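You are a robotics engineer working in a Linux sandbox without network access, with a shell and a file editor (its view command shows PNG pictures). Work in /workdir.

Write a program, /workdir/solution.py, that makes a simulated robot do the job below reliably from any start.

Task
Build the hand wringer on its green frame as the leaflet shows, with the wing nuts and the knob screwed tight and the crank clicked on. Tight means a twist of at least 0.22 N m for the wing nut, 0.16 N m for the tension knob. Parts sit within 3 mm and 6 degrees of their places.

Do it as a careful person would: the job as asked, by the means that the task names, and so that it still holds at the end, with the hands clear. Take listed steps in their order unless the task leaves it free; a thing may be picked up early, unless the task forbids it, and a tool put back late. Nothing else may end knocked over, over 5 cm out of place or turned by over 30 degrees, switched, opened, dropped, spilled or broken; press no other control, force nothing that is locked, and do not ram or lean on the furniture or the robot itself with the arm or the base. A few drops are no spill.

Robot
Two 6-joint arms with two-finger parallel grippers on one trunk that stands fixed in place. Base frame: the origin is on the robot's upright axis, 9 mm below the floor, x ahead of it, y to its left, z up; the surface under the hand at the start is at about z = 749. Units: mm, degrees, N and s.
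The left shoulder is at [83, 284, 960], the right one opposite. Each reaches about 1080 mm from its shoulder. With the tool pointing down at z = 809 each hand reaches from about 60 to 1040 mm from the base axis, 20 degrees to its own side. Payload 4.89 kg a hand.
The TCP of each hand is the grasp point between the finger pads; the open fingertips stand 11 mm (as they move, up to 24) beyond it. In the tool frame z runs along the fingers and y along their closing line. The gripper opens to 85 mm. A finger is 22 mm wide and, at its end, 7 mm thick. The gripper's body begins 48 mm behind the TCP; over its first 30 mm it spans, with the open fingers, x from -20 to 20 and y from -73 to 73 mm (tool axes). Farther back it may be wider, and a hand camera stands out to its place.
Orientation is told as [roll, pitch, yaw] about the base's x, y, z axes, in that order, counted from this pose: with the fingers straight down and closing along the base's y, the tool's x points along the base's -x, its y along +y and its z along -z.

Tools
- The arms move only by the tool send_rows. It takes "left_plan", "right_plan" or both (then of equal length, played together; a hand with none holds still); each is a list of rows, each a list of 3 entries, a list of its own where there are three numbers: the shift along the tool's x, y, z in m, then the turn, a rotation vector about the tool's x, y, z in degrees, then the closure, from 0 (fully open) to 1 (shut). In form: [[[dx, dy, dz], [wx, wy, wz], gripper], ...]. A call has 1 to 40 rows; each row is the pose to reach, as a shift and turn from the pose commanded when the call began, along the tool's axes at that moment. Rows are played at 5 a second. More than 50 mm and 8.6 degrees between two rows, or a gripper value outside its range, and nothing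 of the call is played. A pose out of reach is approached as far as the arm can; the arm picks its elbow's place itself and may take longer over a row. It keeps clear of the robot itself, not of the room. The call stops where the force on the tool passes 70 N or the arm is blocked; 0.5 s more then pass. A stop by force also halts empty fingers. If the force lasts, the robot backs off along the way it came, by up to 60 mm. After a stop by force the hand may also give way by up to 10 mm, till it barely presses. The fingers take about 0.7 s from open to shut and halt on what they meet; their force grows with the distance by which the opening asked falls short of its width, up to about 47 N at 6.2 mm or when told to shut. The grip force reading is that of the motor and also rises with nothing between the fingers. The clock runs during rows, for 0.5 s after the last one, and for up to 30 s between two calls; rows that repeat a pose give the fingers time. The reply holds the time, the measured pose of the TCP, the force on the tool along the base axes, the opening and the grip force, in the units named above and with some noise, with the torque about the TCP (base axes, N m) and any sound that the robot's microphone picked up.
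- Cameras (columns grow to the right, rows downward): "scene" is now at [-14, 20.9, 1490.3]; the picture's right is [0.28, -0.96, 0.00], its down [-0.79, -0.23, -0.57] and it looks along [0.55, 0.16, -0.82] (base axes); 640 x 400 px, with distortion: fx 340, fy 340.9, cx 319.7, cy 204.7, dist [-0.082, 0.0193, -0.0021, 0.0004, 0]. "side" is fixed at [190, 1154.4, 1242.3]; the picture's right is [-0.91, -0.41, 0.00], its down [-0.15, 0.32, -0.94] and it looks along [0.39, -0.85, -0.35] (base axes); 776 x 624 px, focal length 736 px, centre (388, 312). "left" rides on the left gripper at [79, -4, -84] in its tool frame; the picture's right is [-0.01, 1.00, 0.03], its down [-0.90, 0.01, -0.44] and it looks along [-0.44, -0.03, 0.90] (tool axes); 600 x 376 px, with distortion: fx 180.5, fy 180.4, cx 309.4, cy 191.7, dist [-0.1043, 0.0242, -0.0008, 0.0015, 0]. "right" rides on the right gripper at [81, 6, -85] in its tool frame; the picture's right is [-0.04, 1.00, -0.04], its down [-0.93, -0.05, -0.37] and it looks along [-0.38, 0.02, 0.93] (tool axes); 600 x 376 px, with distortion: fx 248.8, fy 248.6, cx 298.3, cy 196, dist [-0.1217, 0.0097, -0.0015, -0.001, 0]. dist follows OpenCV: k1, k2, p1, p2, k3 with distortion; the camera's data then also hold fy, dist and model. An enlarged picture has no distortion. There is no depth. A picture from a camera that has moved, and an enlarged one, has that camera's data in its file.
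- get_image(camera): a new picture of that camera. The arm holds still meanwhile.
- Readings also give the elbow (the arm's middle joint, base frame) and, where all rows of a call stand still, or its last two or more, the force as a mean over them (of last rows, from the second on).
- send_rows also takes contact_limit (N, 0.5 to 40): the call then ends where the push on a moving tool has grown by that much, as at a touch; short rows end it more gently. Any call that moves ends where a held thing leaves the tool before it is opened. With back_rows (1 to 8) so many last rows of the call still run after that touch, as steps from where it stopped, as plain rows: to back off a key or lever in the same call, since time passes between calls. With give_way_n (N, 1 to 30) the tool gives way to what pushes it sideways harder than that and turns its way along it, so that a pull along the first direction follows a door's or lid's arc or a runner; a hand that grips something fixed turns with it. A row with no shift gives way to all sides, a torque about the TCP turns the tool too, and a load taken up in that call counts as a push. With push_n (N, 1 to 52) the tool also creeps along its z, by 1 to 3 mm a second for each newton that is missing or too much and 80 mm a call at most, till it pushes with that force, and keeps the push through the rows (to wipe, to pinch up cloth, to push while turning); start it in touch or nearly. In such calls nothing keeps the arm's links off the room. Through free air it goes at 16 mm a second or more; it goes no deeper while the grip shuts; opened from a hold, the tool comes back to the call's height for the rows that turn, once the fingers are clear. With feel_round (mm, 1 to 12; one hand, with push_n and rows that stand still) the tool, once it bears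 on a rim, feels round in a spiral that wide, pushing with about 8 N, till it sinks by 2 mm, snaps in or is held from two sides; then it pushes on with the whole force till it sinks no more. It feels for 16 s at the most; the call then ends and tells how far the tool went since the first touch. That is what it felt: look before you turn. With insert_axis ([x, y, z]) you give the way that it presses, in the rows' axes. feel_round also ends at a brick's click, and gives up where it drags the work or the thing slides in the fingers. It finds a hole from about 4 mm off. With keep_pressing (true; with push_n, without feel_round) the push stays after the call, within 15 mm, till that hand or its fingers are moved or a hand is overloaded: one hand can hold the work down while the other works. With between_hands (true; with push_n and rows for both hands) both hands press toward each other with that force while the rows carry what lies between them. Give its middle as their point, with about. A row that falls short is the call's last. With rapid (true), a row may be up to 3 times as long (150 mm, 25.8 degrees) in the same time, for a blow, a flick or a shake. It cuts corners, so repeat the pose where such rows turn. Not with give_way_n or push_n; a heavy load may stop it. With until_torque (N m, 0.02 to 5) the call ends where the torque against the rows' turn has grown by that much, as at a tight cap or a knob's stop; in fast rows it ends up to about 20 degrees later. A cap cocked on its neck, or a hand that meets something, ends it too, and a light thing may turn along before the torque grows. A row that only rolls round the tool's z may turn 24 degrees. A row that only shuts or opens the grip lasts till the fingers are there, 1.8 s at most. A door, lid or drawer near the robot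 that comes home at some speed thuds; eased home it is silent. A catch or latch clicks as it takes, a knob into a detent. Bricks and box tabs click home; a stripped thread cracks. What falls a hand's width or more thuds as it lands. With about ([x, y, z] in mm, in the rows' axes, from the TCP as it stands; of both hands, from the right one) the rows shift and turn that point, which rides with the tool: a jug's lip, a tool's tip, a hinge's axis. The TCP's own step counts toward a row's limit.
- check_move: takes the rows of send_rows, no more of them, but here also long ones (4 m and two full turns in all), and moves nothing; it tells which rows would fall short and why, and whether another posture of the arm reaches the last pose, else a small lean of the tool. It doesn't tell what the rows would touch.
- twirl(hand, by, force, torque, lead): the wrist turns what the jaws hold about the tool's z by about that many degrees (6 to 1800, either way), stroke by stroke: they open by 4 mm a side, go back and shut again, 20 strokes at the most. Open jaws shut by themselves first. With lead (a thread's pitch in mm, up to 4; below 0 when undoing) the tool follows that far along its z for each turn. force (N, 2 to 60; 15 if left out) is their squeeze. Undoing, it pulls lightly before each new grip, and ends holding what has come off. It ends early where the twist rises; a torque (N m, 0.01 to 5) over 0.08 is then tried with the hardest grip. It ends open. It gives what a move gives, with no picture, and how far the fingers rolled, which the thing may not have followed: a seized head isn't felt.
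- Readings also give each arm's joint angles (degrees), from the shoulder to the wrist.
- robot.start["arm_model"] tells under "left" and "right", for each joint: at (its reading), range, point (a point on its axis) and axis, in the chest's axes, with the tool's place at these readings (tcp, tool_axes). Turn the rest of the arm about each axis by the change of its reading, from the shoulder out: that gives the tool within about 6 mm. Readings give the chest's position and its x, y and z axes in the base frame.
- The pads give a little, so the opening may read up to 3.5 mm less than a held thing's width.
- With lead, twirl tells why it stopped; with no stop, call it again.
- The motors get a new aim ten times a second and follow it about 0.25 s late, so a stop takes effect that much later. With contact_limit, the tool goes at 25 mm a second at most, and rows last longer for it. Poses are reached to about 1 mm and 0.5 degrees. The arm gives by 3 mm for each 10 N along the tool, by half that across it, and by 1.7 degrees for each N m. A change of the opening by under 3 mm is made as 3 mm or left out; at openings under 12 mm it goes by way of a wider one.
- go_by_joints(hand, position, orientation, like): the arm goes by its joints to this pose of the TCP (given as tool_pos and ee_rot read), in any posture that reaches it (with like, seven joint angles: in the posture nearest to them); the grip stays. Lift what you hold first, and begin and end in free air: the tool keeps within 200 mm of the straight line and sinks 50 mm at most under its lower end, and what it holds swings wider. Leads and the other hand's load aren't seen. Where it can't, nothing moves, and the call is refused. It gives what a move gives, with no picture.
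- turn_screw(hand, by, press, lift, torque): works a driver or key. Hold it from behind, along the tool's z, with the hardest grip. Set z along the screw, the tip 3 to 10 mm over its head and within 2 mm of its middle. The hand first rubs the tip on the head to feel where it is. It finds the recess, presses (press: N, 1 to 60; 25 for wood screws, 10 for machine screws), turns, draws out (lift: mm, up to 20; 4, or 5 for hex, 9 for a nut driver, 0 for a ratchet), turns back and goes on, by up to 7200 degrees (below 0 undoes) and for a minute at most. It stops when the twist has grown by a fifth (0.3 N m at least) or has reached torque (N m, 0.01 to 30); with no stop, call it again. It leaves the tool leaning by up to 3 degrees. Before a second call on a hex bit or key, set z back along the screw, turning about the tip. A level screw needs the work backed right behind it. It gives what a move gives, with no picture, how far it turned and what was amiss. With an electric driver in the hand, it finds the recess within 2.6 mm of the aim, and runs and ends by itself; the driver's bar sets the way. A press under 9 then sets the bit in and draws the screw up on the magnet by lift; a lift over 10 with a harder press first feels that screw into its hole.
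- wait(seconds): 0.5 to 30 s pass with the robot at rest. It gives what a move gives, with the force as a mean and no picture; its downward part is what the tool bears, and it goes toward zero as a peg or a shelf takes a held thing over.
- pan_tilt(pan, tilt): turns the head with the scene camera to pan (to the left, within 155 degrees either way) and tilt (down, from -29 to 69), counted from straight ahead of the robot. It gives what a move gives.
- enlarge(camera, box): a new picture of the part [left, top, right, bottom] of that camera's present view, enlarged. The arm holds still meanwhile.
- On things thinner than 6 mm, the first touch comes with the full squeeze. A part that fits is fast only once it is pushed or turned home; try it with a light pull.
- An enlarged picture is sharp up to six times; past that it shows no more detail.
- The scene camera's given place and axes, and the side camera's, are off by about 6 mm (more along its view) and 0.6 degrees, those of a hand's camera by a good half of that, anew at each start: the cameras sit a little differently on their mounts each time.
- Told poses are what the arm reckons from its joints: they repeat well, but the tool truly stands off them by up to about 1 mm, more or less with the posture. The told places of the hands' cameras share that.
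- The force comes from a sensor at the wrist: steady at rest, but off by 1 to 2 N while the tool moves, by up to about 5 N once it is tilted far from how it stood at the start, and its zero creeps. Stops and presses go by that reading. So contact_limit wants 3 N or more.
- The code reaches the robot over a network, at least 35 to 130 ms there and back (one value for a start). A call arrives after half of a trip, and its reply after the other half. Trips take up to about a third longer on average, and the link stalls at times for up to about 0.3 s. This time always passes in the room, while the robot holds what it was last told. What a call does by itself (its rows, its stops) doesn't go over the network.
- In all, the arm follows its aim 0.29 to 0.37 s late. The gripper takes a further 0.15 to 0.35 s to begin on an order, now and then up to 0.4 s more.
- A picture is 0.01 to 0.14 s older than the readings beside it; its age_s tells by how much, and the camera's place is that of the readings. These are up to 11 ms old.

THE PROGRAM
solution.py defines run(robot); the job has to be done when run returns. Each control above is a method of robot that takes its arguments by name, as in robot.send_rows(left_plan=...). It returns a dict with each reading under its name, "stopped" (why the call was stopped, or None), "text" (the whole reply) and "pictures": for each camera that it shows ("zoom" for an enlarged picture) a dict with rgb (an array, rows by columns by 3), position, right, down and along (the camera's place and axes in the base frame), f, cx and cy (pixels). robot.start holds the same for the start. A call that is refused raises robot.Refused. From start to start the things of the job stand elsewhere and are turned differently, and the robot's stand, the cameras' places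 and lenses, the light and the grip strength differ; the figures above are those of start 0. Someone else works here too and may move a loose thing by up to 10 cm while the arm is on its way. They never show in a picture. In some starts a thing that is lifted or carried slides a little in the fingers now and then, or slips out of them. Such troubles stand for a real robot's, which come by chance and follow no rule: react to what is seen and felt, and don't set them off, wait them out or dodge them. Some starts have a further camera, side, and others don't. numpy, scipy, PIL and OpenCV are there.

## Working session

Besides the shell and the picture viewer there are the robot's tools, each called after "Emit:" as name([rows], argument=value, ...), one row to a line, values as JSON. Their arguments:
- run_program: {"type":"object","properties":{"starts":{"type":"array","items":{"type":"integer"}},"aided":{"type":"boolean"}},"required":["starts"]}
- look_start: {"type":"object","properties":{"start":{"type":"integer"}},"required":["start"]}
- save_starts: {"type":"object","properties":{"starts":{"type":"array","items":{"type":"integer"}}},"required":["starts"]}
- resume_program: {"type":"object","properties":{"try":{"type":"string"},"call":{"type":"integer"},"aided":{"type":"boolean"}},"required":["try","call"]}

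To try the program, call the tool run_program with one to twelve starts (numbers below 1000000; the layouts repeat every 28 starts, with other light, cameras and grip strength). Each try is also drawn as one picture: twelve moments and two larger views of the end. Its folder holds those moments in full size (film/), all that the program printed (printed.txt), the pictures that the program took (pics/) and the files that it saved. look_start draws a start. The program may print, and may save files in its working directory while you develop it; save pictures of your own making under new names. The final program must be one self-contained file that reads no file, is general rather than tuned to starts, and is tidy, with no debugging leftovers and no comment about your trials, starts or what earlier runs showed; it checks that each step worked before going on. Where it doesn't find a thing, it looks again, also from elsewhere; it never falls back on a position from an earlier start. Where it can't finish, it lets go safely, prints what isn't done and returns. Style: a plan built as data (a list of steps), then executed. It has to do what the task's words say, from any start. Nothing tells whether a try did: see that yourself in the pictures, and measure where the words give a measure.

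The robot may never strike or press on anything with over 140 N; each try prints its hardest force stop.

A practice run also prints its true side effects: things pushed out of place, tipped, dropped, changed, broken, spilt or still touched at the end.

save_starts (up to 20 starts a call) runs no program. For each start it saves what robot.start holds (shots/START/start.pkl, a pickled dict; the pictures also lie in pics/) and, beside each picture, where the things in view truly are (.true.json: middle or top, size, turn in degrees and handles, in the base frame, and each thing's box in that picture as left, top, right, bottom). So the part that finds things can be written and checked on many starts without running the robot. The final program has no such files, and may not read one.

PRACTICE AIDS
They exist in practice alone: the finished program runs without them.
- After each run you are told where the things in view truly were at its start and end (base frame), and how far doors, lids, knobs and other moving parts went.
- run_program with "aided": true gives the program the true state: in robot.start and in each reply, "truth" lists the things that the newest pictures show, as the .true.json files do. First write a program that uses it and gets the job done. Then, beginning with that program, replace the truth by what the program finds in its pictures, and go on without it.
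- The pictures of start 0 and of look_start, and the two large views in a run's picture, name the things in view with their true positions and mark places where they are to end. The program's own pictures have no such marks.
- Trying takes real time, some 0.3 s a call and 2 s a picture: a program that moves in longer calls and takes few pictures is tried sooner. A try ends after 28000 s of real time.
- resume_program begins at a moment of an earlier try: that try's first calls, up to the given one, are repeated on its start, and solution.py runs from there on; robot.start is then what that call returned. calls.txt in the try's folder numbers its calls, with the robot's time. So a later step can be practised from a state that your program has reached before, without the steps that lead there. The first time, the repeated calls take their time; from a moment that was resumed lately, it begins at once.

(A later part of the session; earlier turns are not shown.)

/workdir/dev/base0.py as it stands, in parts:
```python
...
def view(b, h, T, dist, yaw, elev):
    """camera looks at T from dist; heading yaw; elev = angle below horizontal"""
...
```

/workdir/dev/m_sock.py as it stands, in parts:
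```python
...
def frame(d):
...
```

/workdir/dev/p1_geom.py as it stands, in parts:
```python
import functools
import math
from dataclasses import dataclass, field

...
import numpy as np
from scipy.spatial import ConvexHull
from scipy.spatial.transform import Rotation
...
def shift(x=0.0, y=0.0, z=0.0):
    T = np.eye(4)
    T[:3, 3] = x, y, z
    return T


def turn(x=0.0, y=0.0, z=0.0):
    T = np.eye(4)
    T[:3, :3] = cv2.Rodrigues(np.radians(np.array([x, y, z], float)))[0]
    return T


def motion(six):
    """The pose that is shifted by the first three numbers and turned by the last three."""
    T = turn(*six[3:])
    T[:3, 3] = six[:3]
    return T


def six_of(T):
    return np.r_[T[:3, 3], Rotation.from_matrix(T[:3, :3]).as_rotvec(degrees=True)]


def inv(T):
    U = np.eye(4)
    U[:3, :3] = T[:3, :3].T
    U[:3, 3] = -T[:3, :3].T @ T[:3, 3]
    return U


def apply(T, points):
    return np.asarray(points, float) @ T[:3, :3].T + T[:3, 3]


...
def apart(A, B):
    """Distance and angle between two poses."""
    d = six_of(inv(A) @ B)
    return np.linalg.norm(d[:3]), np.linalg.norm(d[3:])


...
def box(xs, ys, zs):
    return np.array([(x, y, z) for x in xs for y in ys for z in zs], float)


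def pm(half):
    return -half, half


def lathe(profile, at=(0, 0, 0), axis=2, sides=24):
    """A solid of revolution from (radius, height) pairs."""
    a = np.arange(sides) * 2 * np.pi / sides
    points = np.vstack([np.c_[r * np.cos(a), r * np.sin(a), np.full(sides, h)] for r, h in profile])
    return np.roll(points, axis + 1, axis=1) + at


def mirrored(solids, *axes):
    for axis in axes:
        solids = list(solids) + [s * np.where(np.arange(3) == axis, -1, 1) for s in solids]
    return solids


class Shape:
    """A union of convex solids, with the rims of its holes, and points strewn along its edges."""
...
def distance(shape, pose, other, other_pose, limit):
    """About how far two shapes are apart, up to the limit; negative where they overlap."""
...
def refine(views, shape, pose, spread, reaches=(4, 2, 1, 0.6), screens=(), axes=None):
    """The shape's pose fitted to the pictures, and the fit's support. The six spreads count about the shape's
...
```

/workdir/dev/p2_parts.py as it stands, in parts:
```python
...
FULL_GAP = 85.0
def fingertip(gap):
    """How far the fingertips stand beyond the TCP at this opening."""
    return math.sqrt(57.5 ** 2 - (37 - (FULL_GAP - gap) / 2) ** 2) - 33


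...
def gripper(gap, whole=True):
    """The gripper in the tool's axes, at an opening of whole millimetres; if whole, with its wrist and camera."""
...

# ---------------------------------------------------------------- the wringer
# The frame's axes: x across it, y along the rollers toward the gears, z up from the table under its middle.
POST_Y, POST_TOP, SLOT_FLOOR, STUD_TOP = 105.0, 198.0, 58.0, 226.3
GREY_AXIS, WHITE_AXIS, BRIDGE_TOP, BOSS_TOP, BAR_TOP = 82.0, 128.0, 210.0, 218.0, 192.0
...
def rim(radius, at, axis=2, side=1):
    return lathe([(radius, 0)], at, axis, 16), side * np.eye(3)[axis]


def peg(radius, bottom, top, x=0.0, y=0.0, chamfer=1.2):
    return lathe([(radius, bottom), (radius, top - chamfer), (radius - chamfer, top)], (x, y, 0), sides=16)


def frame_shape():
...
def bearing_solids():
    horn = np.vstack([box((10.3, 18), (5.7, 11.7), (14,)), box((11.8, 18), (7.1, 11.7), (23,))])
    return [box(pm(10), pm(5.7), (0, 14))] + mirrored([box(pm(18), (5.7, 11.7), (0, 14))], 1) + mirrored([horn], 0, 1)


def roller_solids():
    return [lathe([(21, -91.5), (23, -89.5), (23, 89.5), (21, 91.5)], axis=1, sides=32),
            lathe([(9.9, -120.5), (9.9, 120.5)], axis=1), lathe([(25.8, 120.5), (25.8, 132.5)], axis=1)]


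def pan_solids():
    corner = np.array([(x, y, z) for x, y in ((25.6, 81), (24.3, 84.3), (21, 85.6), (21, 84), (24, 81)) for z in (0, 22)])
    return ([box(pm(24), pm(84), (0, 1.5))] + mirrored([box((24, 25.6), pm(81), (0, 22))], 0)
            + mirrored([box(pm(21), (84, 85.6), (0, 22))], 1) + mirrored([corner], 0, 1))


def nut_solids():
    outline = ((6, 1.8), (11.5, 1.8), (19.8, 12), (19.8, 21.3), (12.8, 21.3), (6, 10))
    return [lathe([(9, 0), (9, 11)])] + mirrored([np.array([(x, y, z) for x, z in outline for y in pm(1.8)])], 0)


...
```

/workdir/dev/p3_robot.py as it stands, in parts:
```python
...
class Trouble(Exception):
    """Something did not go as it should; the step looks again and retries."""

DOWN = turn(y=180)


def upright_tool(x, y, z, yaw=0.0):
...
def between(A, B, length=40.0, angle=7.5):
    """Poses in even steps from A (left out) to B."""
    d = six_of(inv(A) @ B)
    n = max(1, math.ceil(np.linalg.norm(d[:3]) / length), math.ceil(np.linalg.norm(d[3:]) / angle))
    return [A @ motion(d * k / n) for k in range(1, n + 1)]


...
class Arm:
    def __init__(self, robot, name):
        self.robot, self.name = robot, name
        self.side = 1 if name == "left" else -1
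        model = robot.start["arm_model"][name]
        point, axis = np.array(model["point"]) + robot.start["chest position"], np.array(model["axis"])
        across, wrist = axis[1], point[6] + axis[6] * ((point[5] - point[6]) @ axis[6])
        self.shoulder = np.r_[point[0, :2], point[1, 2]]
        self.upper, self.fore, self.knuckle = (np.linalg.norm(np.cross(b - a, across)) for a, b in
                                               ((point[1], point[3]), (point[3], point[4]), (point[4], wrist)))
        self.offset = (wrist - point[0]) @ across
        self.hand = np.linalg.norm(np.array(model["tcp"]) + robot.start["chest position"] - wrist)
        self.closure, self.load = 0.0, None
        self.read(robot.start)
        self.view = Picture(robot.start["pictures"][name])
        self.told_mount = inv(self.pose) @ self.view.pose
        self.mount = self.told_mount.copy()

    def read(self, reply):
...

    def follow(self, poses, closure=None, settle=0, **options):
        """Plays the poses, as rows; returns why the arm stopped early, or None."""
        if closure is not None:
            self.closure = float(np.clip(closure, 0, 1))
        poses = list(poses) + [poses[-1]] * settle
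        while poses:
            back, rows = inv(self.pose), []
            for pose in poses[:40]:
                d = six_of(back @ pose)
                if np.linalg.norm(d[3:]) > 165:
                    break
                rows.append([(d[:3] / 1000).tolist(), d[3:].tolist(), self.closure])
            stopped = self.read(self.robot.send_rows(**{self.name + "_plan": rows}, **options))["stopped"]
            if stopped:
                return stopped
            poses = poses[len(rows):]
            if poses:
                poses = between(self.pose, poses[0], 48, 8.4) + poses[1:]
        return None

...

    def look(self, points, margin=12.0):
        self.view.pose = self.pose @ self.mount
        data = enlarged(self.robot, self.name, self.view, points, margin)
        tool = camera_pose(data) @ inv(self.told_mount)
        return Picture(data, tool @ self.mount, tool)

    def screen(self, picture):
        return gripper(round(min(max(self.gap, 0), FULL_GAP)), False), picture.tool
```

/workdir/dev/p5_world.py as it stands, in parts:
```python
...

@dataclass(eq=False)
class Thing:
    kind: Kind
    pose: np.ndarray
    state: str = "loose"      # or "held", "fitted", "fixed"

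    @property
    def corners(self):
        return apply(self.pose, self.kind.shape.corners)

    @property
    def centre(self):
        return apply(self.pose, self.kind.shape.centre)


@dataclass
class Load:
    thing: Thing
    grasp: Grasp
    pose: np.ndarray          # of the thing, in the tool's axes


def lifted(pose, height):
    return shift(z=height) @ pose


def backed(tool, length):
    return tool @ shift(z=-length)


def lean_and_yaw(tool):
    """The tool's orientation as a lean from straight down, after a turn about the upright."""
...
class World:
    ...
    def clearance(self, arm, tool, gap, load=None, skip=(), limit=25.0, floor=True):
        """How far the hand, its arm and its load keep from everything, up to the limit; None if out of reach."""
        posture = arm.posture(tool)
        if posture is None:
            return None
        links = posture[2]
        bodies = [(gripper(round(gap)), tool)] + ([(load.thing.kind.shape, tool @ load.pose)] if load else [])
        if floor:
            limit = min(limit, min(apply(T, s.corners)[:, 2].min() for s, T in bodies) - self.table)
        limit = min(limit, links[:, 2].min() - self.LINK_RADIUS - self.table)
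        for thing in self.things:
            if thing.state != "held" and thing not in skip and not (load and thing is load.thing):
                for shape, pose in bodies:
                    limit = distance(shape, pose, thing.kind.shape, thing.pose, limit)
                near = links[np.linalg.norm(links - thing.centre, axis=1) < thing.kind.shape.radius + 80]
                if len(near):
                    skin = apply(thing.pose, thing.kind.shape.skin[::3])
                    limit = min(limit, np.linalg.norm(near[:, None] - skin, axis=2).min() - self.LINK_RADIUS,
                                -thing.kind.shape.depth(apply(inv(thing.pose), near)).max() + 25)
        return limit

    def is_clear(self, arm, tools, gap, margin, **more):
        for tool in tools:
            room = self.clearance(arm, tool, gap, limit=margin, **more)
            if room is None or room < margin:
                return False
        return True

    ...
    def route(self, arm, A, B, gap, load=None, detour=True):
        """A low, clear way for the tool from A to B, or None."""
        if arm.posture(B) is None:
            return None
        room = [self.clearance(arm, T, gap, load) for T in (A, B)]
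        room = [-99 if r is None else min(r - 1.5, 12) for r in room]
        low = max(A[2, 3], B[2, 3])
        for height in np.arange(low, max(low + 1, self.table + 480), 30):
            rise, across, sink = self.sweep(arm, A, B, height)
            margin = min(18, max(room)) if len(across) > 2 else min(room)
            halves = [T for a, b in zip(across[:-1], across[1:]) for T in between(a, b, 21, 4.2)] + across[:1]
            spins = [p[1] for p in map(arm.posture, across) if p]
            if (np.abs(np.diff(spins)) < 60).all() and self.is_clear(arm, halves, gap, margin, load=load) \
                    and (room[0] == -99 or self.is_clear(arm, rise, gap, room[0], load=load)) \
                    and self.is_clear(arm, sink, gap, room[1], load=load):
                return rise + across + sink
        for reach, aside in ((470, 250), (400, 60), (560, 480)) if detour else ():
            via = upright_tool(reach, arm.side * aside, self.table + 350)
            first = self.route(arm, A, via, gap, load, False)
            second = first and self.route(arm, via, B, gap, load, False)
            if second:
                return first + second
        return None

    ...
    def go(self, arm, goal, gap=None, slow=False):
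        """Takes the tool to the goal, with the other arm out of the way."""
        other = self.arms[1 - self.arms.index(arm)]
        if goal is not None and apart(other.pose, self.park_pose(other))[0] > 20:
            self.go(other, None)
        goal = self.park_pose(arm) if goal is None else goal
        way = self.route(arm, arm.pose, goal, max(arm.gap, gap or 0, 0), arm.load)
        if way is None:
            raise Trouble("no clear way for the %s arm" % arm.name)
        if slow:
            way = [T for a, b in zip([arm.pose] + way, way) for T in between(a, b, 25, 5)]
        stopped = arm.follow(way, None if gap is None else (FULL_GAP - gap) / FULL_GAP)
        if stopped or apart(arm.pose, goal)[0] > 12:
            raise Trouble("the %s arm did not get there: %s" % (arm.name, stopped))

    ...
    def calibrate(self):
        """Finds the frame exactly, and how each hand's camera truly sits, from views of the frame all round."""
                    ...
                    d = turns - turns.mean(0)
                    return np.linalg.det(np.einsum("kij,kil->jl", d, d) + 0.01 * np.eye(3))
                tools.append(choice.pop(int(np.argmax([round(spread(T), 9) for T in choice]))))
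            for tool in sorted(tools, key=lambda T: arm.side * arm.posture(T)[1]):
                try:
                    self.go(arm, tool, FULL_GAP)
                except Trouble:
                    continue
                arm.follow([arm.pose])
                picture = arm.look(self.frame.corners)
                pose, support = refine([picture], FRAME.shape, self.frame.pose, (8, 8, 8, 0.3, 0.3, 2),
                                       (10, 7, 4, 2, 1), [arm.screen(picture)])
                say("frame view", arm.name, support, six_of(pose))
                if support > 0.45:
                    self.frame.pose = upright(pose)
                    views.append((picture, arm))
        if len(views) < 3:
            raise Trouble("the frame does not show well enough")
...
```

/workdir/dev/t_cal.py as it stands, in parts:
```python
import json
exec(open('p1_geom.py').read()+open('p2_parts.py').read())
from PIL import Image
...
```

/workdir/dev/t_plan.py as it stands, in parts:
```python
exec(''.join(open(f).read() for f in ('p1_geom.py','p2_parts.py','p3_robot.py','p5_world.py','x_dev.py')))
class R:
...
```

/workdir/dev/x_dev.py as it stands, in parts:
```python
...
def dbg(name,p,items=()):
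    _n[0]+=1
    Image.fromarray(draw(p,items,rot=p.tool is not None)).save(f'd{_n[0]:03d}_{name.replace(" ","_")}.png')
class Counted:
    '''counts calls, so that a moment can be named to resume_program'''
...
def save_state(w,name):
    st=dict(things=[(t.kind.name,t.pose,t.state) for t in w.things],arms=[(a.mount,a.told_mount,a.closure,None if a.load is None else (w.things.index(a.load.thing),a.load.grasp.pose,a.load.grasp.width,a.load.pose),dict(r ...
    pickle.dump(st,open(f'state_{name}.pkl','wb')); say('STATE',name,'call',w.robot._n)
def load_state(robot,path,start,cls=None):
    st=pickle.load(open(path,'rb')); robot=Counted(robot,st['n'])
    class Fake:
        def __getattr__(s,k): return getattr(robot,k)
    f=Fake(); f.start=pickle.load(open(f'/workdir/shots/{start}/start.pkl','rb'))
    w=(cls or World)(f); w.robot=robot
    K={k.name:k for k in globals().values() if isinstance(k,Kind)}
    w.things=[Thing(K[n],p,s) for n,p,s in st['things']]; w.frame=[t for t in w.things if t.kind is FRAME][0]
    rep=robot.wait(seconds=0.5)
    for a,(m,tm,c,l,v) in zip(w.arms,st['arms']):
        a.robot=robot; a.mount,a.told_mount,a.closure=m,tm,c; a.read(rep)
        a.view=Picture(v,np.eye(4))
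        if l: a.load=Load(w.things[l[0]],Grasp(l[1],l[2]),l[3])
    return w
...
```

Emit:
run_program(starts=[0], aided=true)

```text
start 0: the program ran to its end; ended at 66 s after 55 calls; force stops 0; side effects: none; picture: runs/012_start0/film.png
truly, at the start (base frame, mm): drip pan middle [509.0, 210.0, 760.0], turned -100.0 degrees; pale bearing block middle [497.0, 344.0, 761.0], turned -136.0 degrees; dark bearing block middle [507.0, 478.0, 766.0], turned 172.0 degrees; coil spring middle [351.0, 46.0, 763.0], turned -152.0 degrees; feed board middle [596.0, -159.0, 755.0], turned -10.0 degrees; pale bearing block middle [546.0, 84.0, 761.0], turned 33.0 degrees; dark bearing block middle [657.0, -34.0, 766.0], turned 129.0 degrees; coil spring middle [432.0, 54.0, 763.0], turned -59.0 degrees; feed board middle [526.0, -272.0, 755.0], turned 21.0 degrees; grey roller middle [727.0, 588.0, 780.0], turned 103.0 degrees; white roller middle [699.0, 664.0, 780.0], turned 103.0 degrees; pressure bar middle [812.0, 331.0, 755.0], turned 156.0 degrees; top bridge middle [398.0, 227.0, 759.0], turned -95.0 degrees; gear guard middle [552.0, 415.0, 803.0], turned -83.0 degrees; wing nut middle [448.0, -109.0, 758.0], turned -13.0 degrees; wing nut middle [327.0, -303.0, 758.0], turned 42.0 degrees
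truly, at the end (base frame, mm): drip pan middle [509.0, 210.0, 760.0], turned -100.0 degrees; pale bearing block middle [497.0, 344.0, 761.0], turned -136.0 degrees; dark bearing block middle [507.0, 478.0, 766.0], turned 172.0 degrees; coil spring middle [351.0, 46.0, 763.0], turned -152.0 degrees; feed board middle [596.0, -159.0, 755.0], turned -10.0 degrees; pale bearing block middle [546.0, 84.0, 761.0], turned 33.0 degrees; dark bearing block middle [657.0, -34.0, 766.0], turned 129.0 degrees; coil spring middle [432.0, 54.0, 763.0], turned -59.0 degrees; feed board middle [526.0, -272.0, 755.0], turned 21.0 degrees; grey roller middle [727.0, 588.0, 780.0], turned 103.0 degrees; white roller middle [699.0, 664.0, 780.0], turned 103.0 degrees; pressure bar middle [812.0, 331.0, 755.0], turned 156.0 degrees; top bridge middle [398.0, 227.0, 759.0], turned -95.0 degrees; gear guard middle [552.0, 415.0, 803.0], turned -83.0 degrees; wing nut middle [448.0, -109.0, 758.0], turned -13.0 degrees; wing nut middle [327.0, -303.0, 758.0], turned 42.0 degrees
0.24]  
small [ 0.62 -0.18  0.49  0.03 -0.02  0.05]  
  back [ 0.57 -0.44  0.19  0.03 -0.02  0.05]  
again [ 0.33 -0.31 -0.51  0.03 -0.02  0.05]  
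  back [ 0.25 -0.26  0.29  0.03 -0.02  0.05]  
again [ 0.33 -0.41  0.19  0.03 -0.02  0.05]  
  back [ 0.36 -0.36 -0.01  0.03 -0.02  0.05]  
again [ 0.53 -0.4  -0.21  0.03 -0.02  0.05]  
long [ 0.36  0.96 -0.1  -0.   -0.   -0.04]  
stay [ 0.4   0.61 -0.2  -0.1  -0.2   0.06]  
down5 [ 0.27  0.76 -0.1  -0.1  -0.2   0.06]  
down5 [ 0.4   0.61 -0.2  -0.1  -0.2   0.06]  
down5 [ 0.38  0.32 -0.3  -0.1  -0.2   0.06]  
small [-0.13 -0.32 -0.35  0.14 -0.14 -0.1 ]  
small [ 0.18  0.02  0.39 -0.06  0.02 -0.11]  
small [ 0.06 -0.2   0.25  0.15  0.04  0.17]  
small [ 0.13 -0.27  0.33  0.3  -0.14 -0.09]  
  back [ 0.04 -0.25 -0.17  0.3  -0.14 -0.09]  
again [ 0.06 -0.2  -0.07  0.3  -0.14 -0.09]  
  back [ 0.17 -0.4  -0.17  0.3  -0.14 -0.09]  
again [-0.01 -0.26 -0.47  0.3  -0.14 -0.09]  
  back [-0.04 -0.32 -0.57  0.3  -0.14 -0.09]  
again [-0.02 -0.4  -0.47  0.3  -0.14 -0.09]  
long [ 0.03  0.36  0.6   0.3   0.3  -0.12]  
stay [ 0.25  0.31  0.2   0.2   0.1  -0.12]  
down5 [ 0.    0.   -0.3   0.3   0.1  -0.12]  
down5 [-0.17  0.26  0.4   0.2   0.1  -0.12]  
down5 [-0.08  0.06  0.    0.2   0.1  -0.12]  
small [-0.01  0.2   0.25  0.34  0.02  0.1 ]  
small [-0.13 -0.22  0.28  0.22 -0.06 -0.1 ]  
small [ 0.28  0.81 -0.2  -0.15  0.11 -0.11]  
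small [-0.04 -0.07  0.01  0.19 -0.12 -0.19]  
  back [-0.08 -0.15 -0.19  0.19 -0.12 -0.19]  
again [ 0.04 -0.13  0.01  0.09 -0.12 -0.19]  
  back [-0.2  -0.31 -0.39  0.19 -0.22 -0.18]  
again [-0.08 -0.29  0.61  0.09 -0.12 -0.19]  
  back [ 0.01 -0.36  0.01  0.19 -0.12 -0.19]  
again [ 0.18 -0.11  0.31  0.09 -0.12 -0.19]  
long [ 0.5 -0.4  0.1  0.2  0.1  0.2]  
low [-0.2 -0.3 -0.2  0.3  0.1  0.1]  
touch [0. 0. 0. 0. 0. 0.] stopped in row 13 (right hand): the force on the tool changed by as much as was asked; the commanded pose now lies on the row's line, as far along as the tool got [-0.4  0.3  0.5]
[ 700.2 -130.4  771.3]
stay [ 0.1 -0.1 -0.1 -0.1 -0.1  0. ]  
up [ 0.52  0.53 -0.3  -0.1  -0.1   0.  ]  
up [ 0.34  0.36  0.3  -0.1  -0.1   0.  ]  
touch [0. 0. 0. 0. 0. 0.] stopped in row 13 (right hand): the force on the tool changed by as much as was asked; the commanded pose now lies on the row's line, as far along as the tool got [-0.7  0.3  0.8]
[ 699.9 -130.1  771.4]
stay [ 0.  -0.  -0.1 -0.1 -0.1  0. ]  
up [ 0.12 -0.37 -0.5  -0.1  -0.1   0.  ]  
up [-0.07 -0.24  0.4  -0.1  -0.1   0.  ]
```

```bash
cd /workdir; cat runs/012_start0/printed.txt | head -42
```

```text
long [ 0.29  0.31 -0.2   0.2   0.1   0.23]  
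stay [ 0.    0.   -0.2   0.1   0.1   0.23]  
down5 [ 0.   -0.1   0.1   0.1   0.1   0.13]  
down5 [-0.2   0.09 -0.2   0.1   0.2   0.13]  
down5 [ 0.    0.   -0.3   0.1   0.1   0.13]  
small [-0.48 -0.13 -0.49 -0.17 -0.03 -0.21]  
small [ 0.39  0.27 -0.29 -0.18 -0.2   0.01]  
small [ 0.44 -0.29  0.29 -0.19 -0.11  0.24]  
small [ 0.62 -0.18  0.49  0.03 -0.02  0.05]  
  back [ 0.57 -0.44  0.19  0.03 -0.02  0.05]  
again [ 0.33 -0.31 -0.51  0.03 -0.02  0.05]  
  back [ 0.25 -0.26  0.29  0.03 -0.02  0.05]  
again [ 0.33 -0.41  0.19  0.03 -0.02  0.05]  
  back [ 0.36 -0.36 -0.01  0.03 -0.02  0.05]  
again [ 0.53 -0.4  -0.21  0.03 -0.02  0.05]  
long [ 0.36  0.96 -0.1  -0.   -0.   -0.04]  
stay [ 0.4   0.61 -0.2  -0.1  -0.2   0.06]  
down5 [ 0.27  0.76 -0.1  -0.1  -0.2   0.06]  
down5 [ 0.4   0.61 -0.2  -0.1  -0.2   0.06]  
down5 [ 0.38  0.32 -0.3  -0.1  -0.2   0.06]  
small [-0.13 -0.32 -0.35  0.14 -0.14 -0.1 ]  
small [ 0.18  0.02  0.39 -0.06  0.02 -0.11]  
small [ 0.06 -0.2   0.25  0.15  0.04  0.17]  
small [ 0.13 -0.27  0.33  0.3  -0.14 -0.09]  
  back [ 0.04 -0.25 -0.17  0.3  -0.14 -0.09]  
again [ 0.06 -0.2  -0.07  0.3  -0.14 -0.09]  
  back [ 0.17 -0.4  -0.17  0.3  -0.14 -0.09]  
again [-0.01 -0.26 -0.47  0.3  -0.14 -0.09]  
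  back [-0.04 -0.32 -0.57  0.3  -0.14 -0.09]  
again [-0.02 -0.4  -0.47  0.3  -0.14 -0.09]  
long [ 0.03  0.36  0.6   0.3   0.3  -0.12]  
stay [ 0.25  0.31  0.2   0.2   0.1  -0.12]  
down5 [ 0.    0.   -0.3   0.3   0.1  -0.12]  
down5 [-0.17  0.26  0.4   0.2   0.1  -0.12]  
down5 [-0.08  0.06  0.    0.2   0.1  -0.12]  
small [-0.01  0.2   0.25  0.34  0.02  0.1 ]  
small [-0.13 -0.22  0.28  0.22 -0.06 -0.1 ]  
small [ 0.28  0.81 -0.2  -0.15  0.11 -0.11]  
small [-0.04 -0.07  0.01  0.19 -0.12 -0.19]  
  back [-0.08 -0.15 -0.19  0.19 -0.12 -0.19]  
again [ 0.04 -0.13  0.01  0.09 -0.12 -0.19]  
  back [-0.2  -0.31 -0.39  0.19 -0.22 -0.18]  
```

```bash
cd /workdir/dev
python3 - <<'EOF'
s=open('p3_robot.py').read()
a=s.index("    def follow(self"); b=s.index("    def look(self")
s=s[:a]+'''    def reckon(self, aim, doubt=0.0):
        """Rows count from the commanded pose, which is not told: it is tracked, and drawn toward the measured one."""
        step = inv(self.aim) @ aim
        carry = np.kron(np.eye(2), step[:3, :3].T)
        carry[:3, 3:] = step[:3, :3].T @ np.cross(np.radians(step[:3, 3]), np.eye(3))
        self.aim, self.doubt = aim, carry @ self.doubt @ carry.T + (doubt + 0.003) * SCATTER
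        miss = six_of(inv(aim) @ self.pose)
        if np.linalg.norm(self.force[:2]) < 4 and abs(self.force[2]) < 9:
            if miss @ np.linalg.solve(self.doubt + SCATTER, miss) > 40:
                self.doubt += 20 * SCATTER
            gain = self.doubt @ np.linalg.inv(self.doubt + SCATTER)
            self.aim, self.doubt = aim @ motion(gain @ miss), self.doubt - gain @ self.doubt

    def follow(self, poses, closure=None, settle=0, **options):
        """Plays the poses, as rows; returns why the arm stopped early, or None."""
        if closure is not None:
            self.closure = float(np.clip(closure, 0, 1))
        poses = list(poses) + [poses[-1]] * settle
        while poses:
            back, rows = inv(self.aim), []
            for pose in poses[:40]:
                d = six_of(back @ pose)
                if np.linalg.norm(d[3:]) > 165:
                    break
                rows.append([(d[:3] / 1000).tolist(), d[3:].tolist(), self.closure])
            stopped = self.read(self.robot.send_rows(**{self.name + "_plan": rows}, **options))["stopped"]
            if "push_n" in options or "give_way_n" in options:
                self.reckon(self.pose, 30)
            elif stopped:
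                line = [T for a, b in zip([self.aim] + poses, poses[:len(rows)]) for T in between(a, b, 0.5, 0.5)]
                self.reckon(min(line, key=lambda T: sum(apart(T, self.pose))), 2)
            else:
                self.reckon(poses[len(rows) - 1])
            if stopped:
                return stopped
            poses = poses[len(rows):]
            if poses:
                poses = between(self.aim, poses[0], 48, 8.4) + poses[1:]
        return None

    def move(self, goal, length=40.0, angle=7.5, **options):
        return self.follow(between(self.aim, goal, length, angle), **options)

    def settle_at(self, goal):
        """Goes to a nearby pose in free air, exactly."""
        for _ in range(3):
            stopped = self.move(goal, 20, 4, settle=1)
            if stopped or apart(self.pose, goal)[0] < 0.7:
                return stopped
        return None

    def feel_to(self, goal, limit=6.0, length=3.0):
        """Goes straight to the pose, slowly, unless the tool meets something on the way."""
        return self.move(goal, length, 1.5, contact_limit=limit)

    def set_gap(self, gap):
        self.follow([self.aim], closure=(FULL_GAP - gap) / FULL_GAP)

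'''+s[b:]
s=s.replace("DOWN = turn(y=180)\n","DOWN = turn(y=180)\nSCATTER = np.diag([0.3, 0.3, 0.3, 0.2, 0.2, 0.2]) ** 2\n")
s=s.replace("        self.read(robot.start)\n","        self.read(robot.start)\n        self.aim, self.doubt = self.pose, 0.05 * SCATTER\n")
open('p3_robot.py','w').write(s)
s=open('x_dev.py').read()
s=s.replace("dist=a.view.dist)) for a in w.arms]","dist=a.view.dist),a.aim,a.doubt) for a in w.arms]").replace("(m,tm,c,l,v) in","(m,tm,c,l,v,aim,doubt) in").replace("a.read(rep)\n","a.read(rep); a.aim,a.doubt=aim,doubt\n")
open('x_dev.py','w').write(s)
EOF
python3 - <<'EOF'
import numpy as np
exec(open('/workdir/dev/p1_geom.py').read())
step=motion(np.array([100,50,-30,10,20,30.])); d=np.array([.1,.2,-.1,.1,-.2,.15])
carry=np.kron(np.eye(2),step[:3,:3].T); carry[:3,3:]=step[:3,:3].T@np.cross(np.radians(step[:3,3]),np.eye(3))
print(six_of(inv(step)@motion(d)@step), carry@d)
EOF
```

```text
[ 0.22967977  0.4893136   0.30050135 -0.06452202 -0.17879703  0.19070536] [ 0.23090706  0.48907496  0.30069285 -0.06452202 -0.17879703  0.19070536]
```

```bash
cd /workdir/dev; python3 - <<'EOF'
s=open('p2_parts.py').read()
a=s.index("@dataclass(eq=False)\nclass Grasp"); b=s.index("# ---------------------------------------------------------------- the wringer")
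s=s[:a]+'''@dataclass(eq=False)
class Grasp:
    pose: np.ndarray      # of the tool, in the part's axes
    width: float
    cost: float = 0.0

    @property
    def opening(self):
        return min(FULL_GAP, self.width + 13)


ALL_ROUND = tuple(range(-180, 180, 15))


def pinches(points, closing, width, beyond, tilts=(0,), approach=-Z):
    """Grasps that close through one of the points and whose fingertips reach so far beyond it; the tool is
    tilted about the closing line, and either way round. Earlier points and depths are the better ones."""
    found = []
    for (i, point), (j, depth), tilt in itertools.product(enumerate(points), enumerate(beyond), tilts):
        z = turn(*closing * tilt)[:3, :3] @ approach
        T = shift(*(point + z * (depth - fingertip(width))))
        T[:3, :3] = np.c_[np.cross(closing, z), closing, z]
        found += [Grasp(T @ turn(z=spin), width, 0.5 * i + j + abs(tilt) / 15) for spin in (0, 180)]
    return found


def along(ys, z):
    return [(0, y, z) for y in ys]


'''+s[b:]
a=s.index("@dataclass(eq=False)\nclass Kind")
s=s[:a]+'''def spins(step):
    return [turn(z=angle) for angle in range(0, 360, step)]


@dataclass(eq=False)
class Kind:
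    name: str
    shape: Shape
    count: int
    faces: list                                   # turns from its own axes to the ways in which it can lie
    twins: list                                   # turns that leave it the same
    holds: list = field(default_factory=list)     # grasps with which it is fitted
    others: list = field(default_factory=list)    # further grasps, to move it or to turn it over on the table
    raised: float = 0.0                           # how far it lies above the table

    def __post_init__(self):
        rests = []
        for face in self.faces:
            x, y, _ = apply(face, self.shape.centre)
            rests.append(shift(-x, -y, self.raised - apply(face, self.shape.corners)[:, 2].min()) @ face)
        self.faces = rests


UPRIGHT = np.eye(4)
SLIGHT = (0, -15, 15, -30, 30)
FRAME = Kind("frame", frame_shape(), 1, [UPRIGHT], [UPRIGHT])
PAN = Kind("drip pan", Shape(pan_solids()), 1, [UPRIGHT], spins(180),
           pinches(along((22, 10, 35), 15), X, 52, (6,), (0, -15, 15)), pinches(along((0, 45, 65), 15), X, 52, (6,), SLIGHT))
PALE = Kind("pale bearing block", Shape(bearing_solids(), step=1.0), 2, [UPRIGHT], spins(180),
            pinches([(0, 0, 9.5)], Y, 23.4, (4.5, 1.5), SLIGHT),
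            pinches([(0, 0, 9.5)], Y, 23.4, (4.5, 0), ALL_ROUND) + pinches([(0, 0, 9.5)], X, 36, (4.5, 0), ALL_ROUND))
DARK = Kind("dark bearing block",
            Shape([s * [1, 1, -1] + [0, 0, 23] for s in bearing_solids()] + [peg(5.2, 23, 34, chamfer=2)], step=1.0),
            2, [UPRIGHT], spins(180), pinches([(0, 0, 17)], Y, 23.4, (4,), SLIGHT),
            pinches([(0, 0, 16)], Y, 23.4, (5, 0), ALL_ROUND) + pinches([(0, 0, 16)], X, 36, (5, 0), ALL_ROUND))
SPRING = Kind("coil spring", Shape([lathe([(9.3, 0.5), (9.3, 27)])], [rim(6.8, (0, 0, 27))], step=1.0), 2, [UPRIGHT],
              spins(30), pinches([(0, 0, 17)], Y, 18.4, (5,), SLIGHT), pinches([(0, 0, 14)], Y, 18.4, (5, 0), ALL_ROUND))
GREY = Kind("grey roller", Shape(roller_solids() + [lathe([(6.3, -139), (6.3, -120.5)], axis=1)]), 1, [UPRIGHT], [UPRIGHT],
            pinches(along((15, -15, 28), 0), X, 46, (11,), (0, -15, 15)), raised=4.9)
WHITE = Kind("white roller", Shape(roller_solids()), 1, [UPRIGHT], [UPRIGHT], GREY.holds, raised=4.9)
BAR = Kind("pressure bar", Shape([box(pm(15), pm(98.4), (0, 12))] + mirrored([box(pm(9.7), (98.4, 115.2), (0, 12))], 1)),
           1, [UPRIGHT], spins(180), pinches(along((0, 20, 40), 7), X, 30, (4.5, 2), (0, -15, 15)),
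           pinches(along((60, 80), 7), X, 30, (4.5, 0), SLIGHT))
GUARD = Kind("gear guard", Shape([box(pm(31.9), (12.4, 14.9), (0, 107.7)), box(pm(29.4), (-14.9, 12.4), (105.2, 107.7))]
                                 + mirrored([box((29.4, 31.9), (-14.9, 12.4), (0, 107.7))], 0)),
             1, [UPRIGHT], [UPRIGHT], pinches([(0, 3, 97)], X, 64, (8,), SLIGHT), pinches([(0, 0, 95)], X, 64, (8,), ALL_ROUND))
BRIDGE = Kind("top bridge", Shape([box(pm(13.9), pm(93.6), (0, 12)), lathe([(13, 12), (13, 20)])]
                                  + mirrored([box(pm(35.9), (93.6, 116.4), (0, 12))], 1),
                                  [rim(4.75, (x, y, 12)) for x in pm(26) for y in pm(POST_Y)] + [rim(6.6, (0, 0, 20))]),
              1, [UPRIGHT], spins(180), pinches(along((0, 20, 40), 7), X, 28, (4.5, 2), (0, -15, 15)),
              pinches(along((60, 75), 7), X, 28, (4.5, 0), SLIGHT))
NUT = Kind("wing nut", Shape(nut_solids(), [rim(3.9, (0, 0, 0), side=-1), rim(3.9, (0, 0, 11))], step=1.0), 2,
           [turn(x=90), UPRIGHT], spins(180), pinches([(0, 0, 16.5)], X, 39.8, (7,)),
           pinches([(0, 0, 16.5)], X, 39.8, (4, 1, -1), ALL_ROUND) + pinches([(0, 0, 5.5)], X, 22, (3,), (-90, 90)))
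KNOB = Kind("tension knob", Shape([lathe([(3.9, 0), (4.8, 1), (4.8, 44.6)], sides=16),
                                   np.vstack([lathe([(20, 49), (20, 60.5)], sides=6), lathe([(10.6, 44.6)], sides=6)])], step=1.0),
            1, [turn(x=90), turn(x=90) @ turn(z=30)], spins(60), pinches([(0, 0, 55)], Y, 35, (8,), (-45, 45, -35, 35, -55, 55)),
            pinches([(0, 0, 55)], Y, 35, (8,), ALL_ROUND))
BOARD = Kind("feed board", Shape([box(pm(26), pm(97), (0, 12))], [rim(4.25, (0, y, 12)) for y in pm(82)]), 2, [UPRIGHT],
             spins(180), pinches(along((0, 15, -15), 7), X, 52, (4.5,)), pinches(along((30, 50, 70), 7), X, 52, (4.5, 0), SLIGHT))
CRANK = Kind("crank", Shape([lathe([(12.8, -23.5), (12.8, 0)], axis=1), box((0, 65.5), (-21.8, -12.2), pm(4.8)),
                             lathe([(8.8, -21.8), (13, -32), (13, -76), (9, -82)], (58, 0, 0), axis=1)],
                            [(box(pm(5.85), (0,), pm(5.85))[[0, 1, 3, 2]], Y)], step=1.5),
             1, [UPRIGHT], [UPRIGHT], pinches([(58, -45, 0)], X, 26, (10, 7), SLIGHT),
             pinches([(28, -17, 0)], Y, 9.8, (9, 4), SLIGHT))
STAND = Kind("wooden stand", Shape([box(pm(26), pm(26), (0, 3.3)), box(pm(20), pm(20), (3.3, 24))]), 1,
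             [UPRIGHT, turn(x=180)], spins(90))
LOOSE = (PAN, PALE, DARK, SPRING, GREY, WHITE, BAR, GUARD, BRIDGE, NUT, KNOB, BOARD, CRANK, STAND)
'''
open('p2_parts.py','w').write(s)
s=open('p1_geom.py').read()
s=s.replace("import functools\n","import functools\nimport itertools\n"); open('p1_geom.py','w').write(s)
s=open('p5_world.py').read()
s=s.replace("""            limit = min(limit, min(apply(T, s.corners)[:, 2].min() for s, T in bodies) - self.table)
""","""            limit = min(limit, min(apply(T, s.corners)[:, 2].min() for s, T in bodies) - self.table + 1)
""")
s=s.replace("self.is_clear(arm, rise, gap, room[0], load=load)","self.is_clear(arm, rise, gap, min(room[0], 2.5), load=load)").replace("self.is_clear(arm, sink, gap, room[1], load=load)","self.is_clear(arm, sink, gap, min(room[1], 4), load=load)")
s=s.replace("""        way = self.route(arm, arm.pose, goal, max(arm.gap, gap or 0, 0), arm.load)""","""        way = self.route(arm, arm.aim, goal, max(arm.gap, gap or 0, 0), arm.load)""")
s=s.replace("zip([arm.pose] + way, way)","zip([arm.aim] + way, way)")
s=s.replace("stopped = arm.follow(way, None if gap is None else (FULL_GAP - gap) / FULL_GAP)","stopped = arm.follow(way or [goal], None if gap is None else (FULL_GAP - gap) / FULL_GAP, settle=2)")
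s=s.replace("                arm.follow([arm.pose])\n","")
open('p5_world.py','w').write(s)
EOF
cat > p6_hand.py <<'EOF'


# ---------------------------------------------------------------- taking, turning over and setting down

MOST_LEAN = 56.0
LYING = (5, 5, 0.3, 0.05, 0.05, 8)        # how far the pose of a thing on the table may be off
GRIPPED = (3, 0.5, 3, 0.5, 4, 0.7)        # the same in the fingers, along the tool's axes


@functools.lru_cache(None)
def fits_round(kind, grasp):
    """Whether the open hand goes round the part without touching it."""
    return all(distance(gripper(round(grasp.opening)), backed(grasp.pose, k), kind.shape, UPRIGHT, 2) > 1.5 for k in (0, 15, 30))


class Handler(World):
    def stand_off(self, kind):
        return 90 if kind.shape.radius < 70 else 160

    def can_take(self, arm, thing, pose, grasp):
        """Whether the hand has room to take the thing, or to set it down, at this pose with this grasp."""
        tool = pose @ grasp.pose
        if -tool[2, 2] < math.cos(math.radians(MOST_LEAN)) or not fits_round(thing.kind, grasp):
            return False
        if apply(tool, gripper(round(grasp.width)).corners)[:, 2].min() < self.table + 1.3:
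            return False
        approach = [backed(tool, k) for k in (0, self.stand_off(thing.kind), 15, 30, 45, 70)]
        load = Load(thing, grasp, inv(grasp.pose))
        return (self.is_clear(arm, approach, grasp.opening, 2.5, skip=[thing], floor=False)
                and self.is_clear(arm, [lifted(tool, h) for h in (20, 45)], grasp.width, 1.0, load=load))

    def takes(self, thing, pose, choices):
        """Those of the choices, (cost, arm, grasp, ...), with which the thing can be taken: the best first, each
        with the twin pose that it applies to."""
        rated = []
        for choice, twin in itertools.product(choices, thing.kind.twins):
            cost, arm, grasp = choice[:3]
            tool = pose @ twin @ grasp.pose
            posture = -tool[2, 2] > math.cos(math.radians(MOST_LEAN)) and arm.posture(tool)
            if posture:
                rated.append((cost + abs(posture[1]) / 90 + 3 * (1 + tool[2, 2]), choice, pose @ twin))
        for _, choice, twin in sorted(rated, key=lambda r: r[0]):
            if self.can_take(choice[1], thing, twin, choice[2]):
                yield choice, twin

    def free_spots(self, thing, most=14):
        """Bare places on the table for setting the thing down, the roomy and near ones first."""
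        low, high = self.area.min(0), self.area.max(0)
        spots = np.array([(x, y) for x in np.arange(low[0], high[0], 20) for y in np.arange(low[1], high[1], 20)])
        sides = ConvexHull(self.area).equations
        radius = thing.kind.shape.radius
        inside = -(spots @ sides[:, :2].T + sides[:, 2]).max(1)
        others = np.vstack([apply(t.pose, t.kind.shape.skin[::2])[:, :2] for t in self.things if t is not thing])
        room = KDTree(others).query(spots)[0]
        detour = np.linalg.norm(spots - thing.centre[:2], axis=1) + np.linalg.norm(spots - self.frame.centre[:2], axis=1)
        worth = np.minimum(room, 110) - 0.08 * detour
        found = []
        for k in np.argsort(-worth):
            if inside[k] > 0.6 * radius and room[k] > min(radius + 10, 50) and len(found) < most \
                    and all(np.linalg.norm(spots[k] - spot) > 55 for spot in found):
                found.append(spots[k])
        return found

    def relay(self, thing, ways, again=True):
        """How to set the thing down elsewhere, so that it can then be taken in one of the ways: an arm, a grasp,
        the twin pose that the grasp applies to and the new pose. None if there is no such move."""
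        kind = thing.kind
        choices = [(g.cost * 0.3, arm, g) for arm in self.arms for g in kind.holds + kind.others]
        firsts = list(itertools.islice(self.takes(thing, thing.pose, choices), 40))
        for spot, face in itertools.product(self.free_spots(thing), kind.faces):
            for yaw in range(0, 360, 30):
                rest = shift(*spot, self.table) @ turn(z=yaw) @ face
                if all(distance(kind.shape, rest, t.kind.shape, t.pose, 10) >= 10 for t in self.things if t is not thing) \
                        and next(self.takes(thing, rest, ways), None):
                    for (_, arm, grasp), twin in firsts:
                        if self.can_take(arm, thing, rest, grasp):
                            return arm, grasp, twin, rest
        return None

    def locate(self, arm, thing):
        """Measures a lying thing anew from where the hand is."""
        picture = arm.look(thing.corners)
        old = thing.pose
        thing.pose, support = refine([picture], thing.kind.shape, thing.pose, LYING, (4, 3, 2, 1, 0.6),
                                     self.screens(picture, arm, thing))
        say("locate", thing.kind.name, arm.name, support, six_of(inv(old) @ thing.pose))
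        dbg("locate " + thing.kind.name, picture, [(thing.kind.shape, thing.pose)])

    def pick(self, arm, thing, grasp):
        self.go(arm, backed(thing.pose @ grasp.pose, self.stand_off(thing.kind)), grasp.opening)
        self.locate(arm, thing)
        tool = thing.pose @ grasp.pose
        arm.move(backed(tool, 42))
        stopped = arm.feel_to(tool, 7, 5)
        if not stopped:
            arm.set_gap(0)
        say(" grip", stopped, arm.gap, grasp.width, six_of(inv(tool) @ arm.pose), arm.force)
        if stopped or abs(arm.gap - grasp.width) > 4:
            arm.set_gap(grasp.opening)
            arm.move(backed(tool, 70), 20)
            raise Trouble("the fingers did not close on the " + thing.kind.name)
        arm.load, thing.state = Load(thing, grasp, inv(arm.pose) @ thing.pose), "held"
        arm.move(lifted(arm.aim, 45), 15)
        say(" lifted", arm.gap, arm.force, arm.torque)

    def measure_load(self, arm, also=()):
        """Measures how the load lies in the fingers, from a picture that also holds the other points."""
        load = arm.load
        shape = load.thing.kind.shape
        picture = arm.look(np.vstack([apply(arm.pose @ load.pose, shape.corners), *also]), 15)
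        pose, support = refine([picture], shape, picture.tool @ load.pose, GRIPPED, (3, 2, 1, 0.6),
                               [arm.screen(picture)], picture.tool)
        say(" in hand", support, six_of(inv(picture.tool) @ pose @ inv(load.pose)))
        load.pose = inv(picture.tool) @ pose
        dbg("held " + load.thing.kind.name, picture, [(shape, pose)])
        return picture

    def let_go(self, arm, state, back=50):
        load = arm.load
        load.thing.pose, load.thing.state = arm.pose @ load.pose, state
        arm.set_gap(load.grasp.opening)
        say(" let go", arm.gap, arm.reply.get("sound"), [k for k in arm.reply if "press" in k or "heard" in k or "micro" in k])
        arm.load = None
        arm.move(backed(arm.aim, back), 15, settle=1)

    def set_down(self, arm, rest):
        thing = arm.load.thing
        self.go(arm, lifted(rest, 25) @ inv(arm.load.pose))
        self.measure_load(arm)
        arm.move(lifted(rest, 6) @ inv(arm.load.pose))
        stopped = arm.feel_to(lifted(rest, -1.5) @ inv(arm.load.pose), 4, 1.5)
        say(" set down", stopped, six_of(inv(rest) @ arm.pose @ arm.load.pose), arm.force)
        self.let_go(arm, "loose")
        thing.pose = rest

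    def fetch(self, kind, ways):
        """Gets a part of this kind into a hand in one of the ways, (cost, arm, grasp, ...), and returns that way."""
        for _ in range(3):
            things = [t for t in self.things if t.kind is kind and t.state == "loose"]
            direct = [(thing, *take) for thing in things for take in itertools.islice(self.takes(thing, thing.pose, ways), 1)]
            if direct:
                thing, way, thing.pose = min(direct, key=lambda d: d[1][0])
                self.pick(way[1], thing, way[2])
                return way
            for thing in things:
                move = self.relay(thing, ways)
                if move:
                    arm, grasp, thing.pose, rest = move
                    say("relay", kind.name, arm.name, grasp.width, grasp.cost, six_of(rest))
                    self.pick(arm, thing, grasp)
                    self.set_down(arm, rest)
                    break
            else:
                break
        raise Trouble("there is no room to take the " + kind.name)
EOF
cat > p7_job.py <<'EOF'


# ---------------------------------------------------------------- the fitting of the parts

@dataclass
class Step:
    skill: str
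    kind: Kind
    seat: np.ndarray          # the part's place, in the frame's axes
    entry: float = 0.0        # how far above its place it comes to its guides
    slide: float = 0.0        # how far it may be left to slide down them


class Builder(Handler):
    def ways_down(self, step):
        """The ways to lower the part toward its seat: cost, arm, grasp and the height at which the hand must let go."""
        seat, ways = self.frame.pose @ step.seat, []
        for arm, grasp in itertools.product(self.arms, step.kind.holds):
            reached = None
            for height in np.r_[step.entry + 60, np.arange(step.entry + 15, step.slide, -12), np.arange(step.slide, -1, -2)]:
                if not self.is_clear(arm, [lifted(seat, height) @ grasp.pose], grasp.opening, 2.0):
                    break
                reached = height
            if reached is not None and reached <= step.slide:
                spin = arm.posture(lifted(seat, reached) @ grasp.pose)[1]
                ways.append((grasp.cost + reached / 10 + abs(spin) / 90, arm, grasp, reached))
        return ways

    def sight(self, arm, guide, points):
        """Measures the load and its guide in one picture; returns the guide's pose as this hand sees it."""
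        picture = self.measure_load(arm, [points])
        screens = self.screens(picture, arm, guide) + [(arm.load.thing.kind.shape, picture.tool @ arm.load.pose)]
        pose, support = refine([picture], guide.kind.shape, guide.pose, (1, 1, 0.7, 0.05, 0.05, 0.1), (2, 1, 0.6), screens)
        say(" guide", support, six_of(inv(guide.pose) @ pose))
        return pose if support > 0.4 else guide.pose

    def lower(self, step):
        _, arm, grasp, release = self.fetch(step.kind, self.ways_down(step))
        say("==", step.kind.name, arm.name, grasp.cost, "release at", release)
        load = arm.load
        self.go(arm, lifted(self.frame.pose @ step.seat, step.entry + 12) @ inv(load.pose))
        mouth = apply(lifted(self.frame.pose @ step.seat, step.entry - 15), step.kind.shape.corners)
        seat = self.sight(arm, self.frame, mouth + np.sign(mouth - mouth.mean(0)) * 15) @ step.seat

        def at(height):
            return lifted(seat, height) @ inv(load.pose)
        arm.settle_at(at(step.entry + 4))
        for height, length in ((max(step.entry - 10, release + 3), 2), (release + 3, 5), (release or -1.5, 1.5)):
            stopped = arm.feel_to(at(height), 10, length)
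            say(" down", height, stopped and stopped[:20], six_of(inv(seat) @ arm.pose @ load.pose), arm.force, arm.torque)
            if stopped:
                break
        self.let_go(arm, "fitted", max(50, step.entry + 20 - release))
        load.thing.pose = self.frame.pose @ step.seat
        self.inspect(arm, load.thing)

    def inspect(self, arm, thing):
        picture = arm.look(thing.corners)
        pose, support = refine([picture], thing.kind.shape, thing.pose, (2, 2, 3, 2, 2, 2), (3, 2, 1, 0.6),
                               self.screens(picture, arm, thing))
        say(" seated", support, six_of(inv(thing.pose) @ pose))
        dbg("seated " + thing.kind.name, picture, [(thing.kind.shape, pose)])


ENDS = (POST_Y, -POST_Y)
PLAN = [Step("lower", PAN, shift(z=8), entry=76),
        *[Step("lower", PALE, shift(0, y, SLOT_FLOOR), entry=140, slide=84) for y in ENDS],
        Step("lower", GREY, shift(z=GREY_AXIS), entry=126),
        Step("lower", WHITE, shift(z=WHITE_AXIS), entry=80),
        *[Step("lower", DARK, shift(0, y, WHITE_AXIS + 1), entry=69, slide=24) for y in ENDS],
        *[Step("lower", SPRING, shift(0, y, 152), entry=46) for y in ENDS],
        Step("lower", BAR, shift(z=180), entry=18),
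        Step("lower", GUARD, shift(0, 132.8, 50), entry=106),
        Step("lower", BRIDGE, shift(z=POST_TOP), entry=29)]
EOF
sed -i 's/from scipy.spatial import ConvexHull/from scipy.spatial import ConvexHull, KDTree/' p1_geom.py
cat > x_seed.py <<'EOF'
def seed0(w):
    w.frame=Thing(FRAME,shift(620.6,218.3,749.2)@turn(z=-6.5),'fixed'); w.things=[w.frame]
    K={k.name:k for k in LOOSE}
    import json
    for t in json.load(open('/workdir/shots/0/pics/000_scene.true.json'))['things']:
        k=K[t['name']]; x,y,z=t['centre']
        yaw=t['yaw']+(0 if k in (GREY,WHITE,NUT) else 90)
        w.things.append(Thing(k,shift(x,y,749.4)@turn(z=yaw)@k.faces[0]))
    w.things.append(Thing(CRANK,shift(480.5,11.1,762.4)@turn(z=-4.2)))
    w.things.append(Thing(KNOB,motion(np.array([317,-16.8,768.9,12.8,89.1,.8]))))
    w.things.append(Thing(STAND,shift(374,-174,749.4)@turn(z=-13.4)))
    w.area=np.vstack([t.corners[:,:2] for t in w.things])
EOF
cat > x_exp1.py <<'EOF'
def run(robot):
    w=Builder(Counted(robot)); seed0(w)
    w.calibrate(); save_state(w,'cal')
    for k,step in enumerate(PLAN):
        t=time.process_time()
        getattr(w,step.skill)(step); say('cpu',time.process_time()-t); save_state(w,str(k))
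EOF
python3 - <<'EOF'
s=open('/workdir/dev/x_dev.py').read()
s=s.replace("n=w.robot._n)","n=w.robot._n,area=w.area)").replace("w=(cls or World)(f); w.robot=robot","w=(cls or Builder)(f); w.robot=robot; w.area=st['area']")
open('/workdir/dev/x_dev.py','w').write(s)
EOF
cat > fake.py <<'EOF'
# offline stand-in: perfect motion, no pictures; used to test planning only
class FakeRobot:
    Refused=type('Refused',(Exception,),{})
    def __init__(s,n):
        s.start=pickle.load(open(f'/workdir/shots/{n}/start.pkl','rb')); s.state=dict(s.start); s.rows=0; s.calls=0; s.w=None; s._n=0
        s.T={}
        for a in ('left','right'):
            T=shift(*s.start[a+'_tool_pos']); T[:3,:3]=Rotation.from_euler('xyz',s.start[a+'_ee_rot'],degrees=True).as_matrix()@DOWN[:3,:3]; s.T[a]=T
    def send_rows(s,left_plan=None,right_plan=None,**k):
        s.calls+=1
        for a,rows in (('left',left_plan),('right',right_plan)):
            if not rows: continue
            assert len(rows)<=40
            P=[np.eye(4)]+[motion(np.r_[np.array(r[0])*1000,r[1]]) for r in rows]
            for A,B in zip(P,P[1:]):
                d,an=apart(A,B); d6=six_of(inv(A)@B)
                assert d<=50.01 and (an<=8.6 or (d<.5 and an<=24 and np.linalg.norm(d6[3:5])<.3)),(d,an)
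            s.rows+=len(rows); s.T[a]=s.T[a]@P[-1]
            s.state[a+'_tool_pos']=list(s.T[a][:3,3]); s.state[a+'_ee_rot']=list(Rotation.from_matrix((s.T[a]@inv(DOWN))[:3,:3]).as_euler('xyz',degrees=True))
            s.state[a+'_finger_gap']=max(85*(1-rows[-1][2]),getattr(s,'width',0))
        s.state['stopped']=None
        return dict(s.state)
    def wait(s,**k): return dict(s.state)
def faked(cls):
    class F(cls):
        def locate(s,arm,thing): pass
        def pick(s,arm,thing,grasp): s.robot.width=grasp.width; super().pick(arm,thing,grasp)
        def measure_load(s,arm,also=()): pass
        def sight(s,arm,guide,points): return guide.pose
        def inspect(s,arm,thing): s.robot.width=0
    return F
EOF
cat > t_plan.py <<'EOF'
exec(''.join(open(f).read() for f in ('p1_geom.py','p2_parts.py','p3_robot.py','p5_world.py','p6_hand.py','p7_job.py','x_dev.py','x_seed.py','fake.py')))
_say=say
def say(*a):
    if a[0] in('==','relay','cpu'): _say(*a)
r=FakeRobot(0); w=faked(Builder)(r); seed0(w)
for step in PLAN:
    t=time.process_time(); getattr(w,step.skill)(step); say('cpu',time.process_time()-t,r.calls,r.rows)
EOF
python3 t_plan.py
```

```text
== drip pan left 0.0 release at 0.0
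cpu 0.63 13 101
== pale bearing block left 1.0 release at 68
cpu 0.71 25 187
== pale bearing block right 3.0 release at 64
cpu 0.67 39 320
== grey roller left 0.5 release at 0.0
cpu 0.88 52 454
== white roller left 0.5 release at 0.0
cpu 0.73 64 548
== dark bearing block left 0.0 release at 14
cpu 0.35 77 640
== dark bearing block right 0.0 release at 10
cpu 0.32 90 746
== coil spring left 0.0 release at 0.0
cpu 0.42 103 861
== coil spring left 0.0 release at 0.0
cpu 0.22 115 931
== pressure bar left 0.0 release at 0.0
cpu 0.59 127 998
== gear guard left 0.0 release at 0.0
cpu 0.47 140 1098
== top bridge left 0.0 release at 0.0
cpu 0.56 153 1177
```

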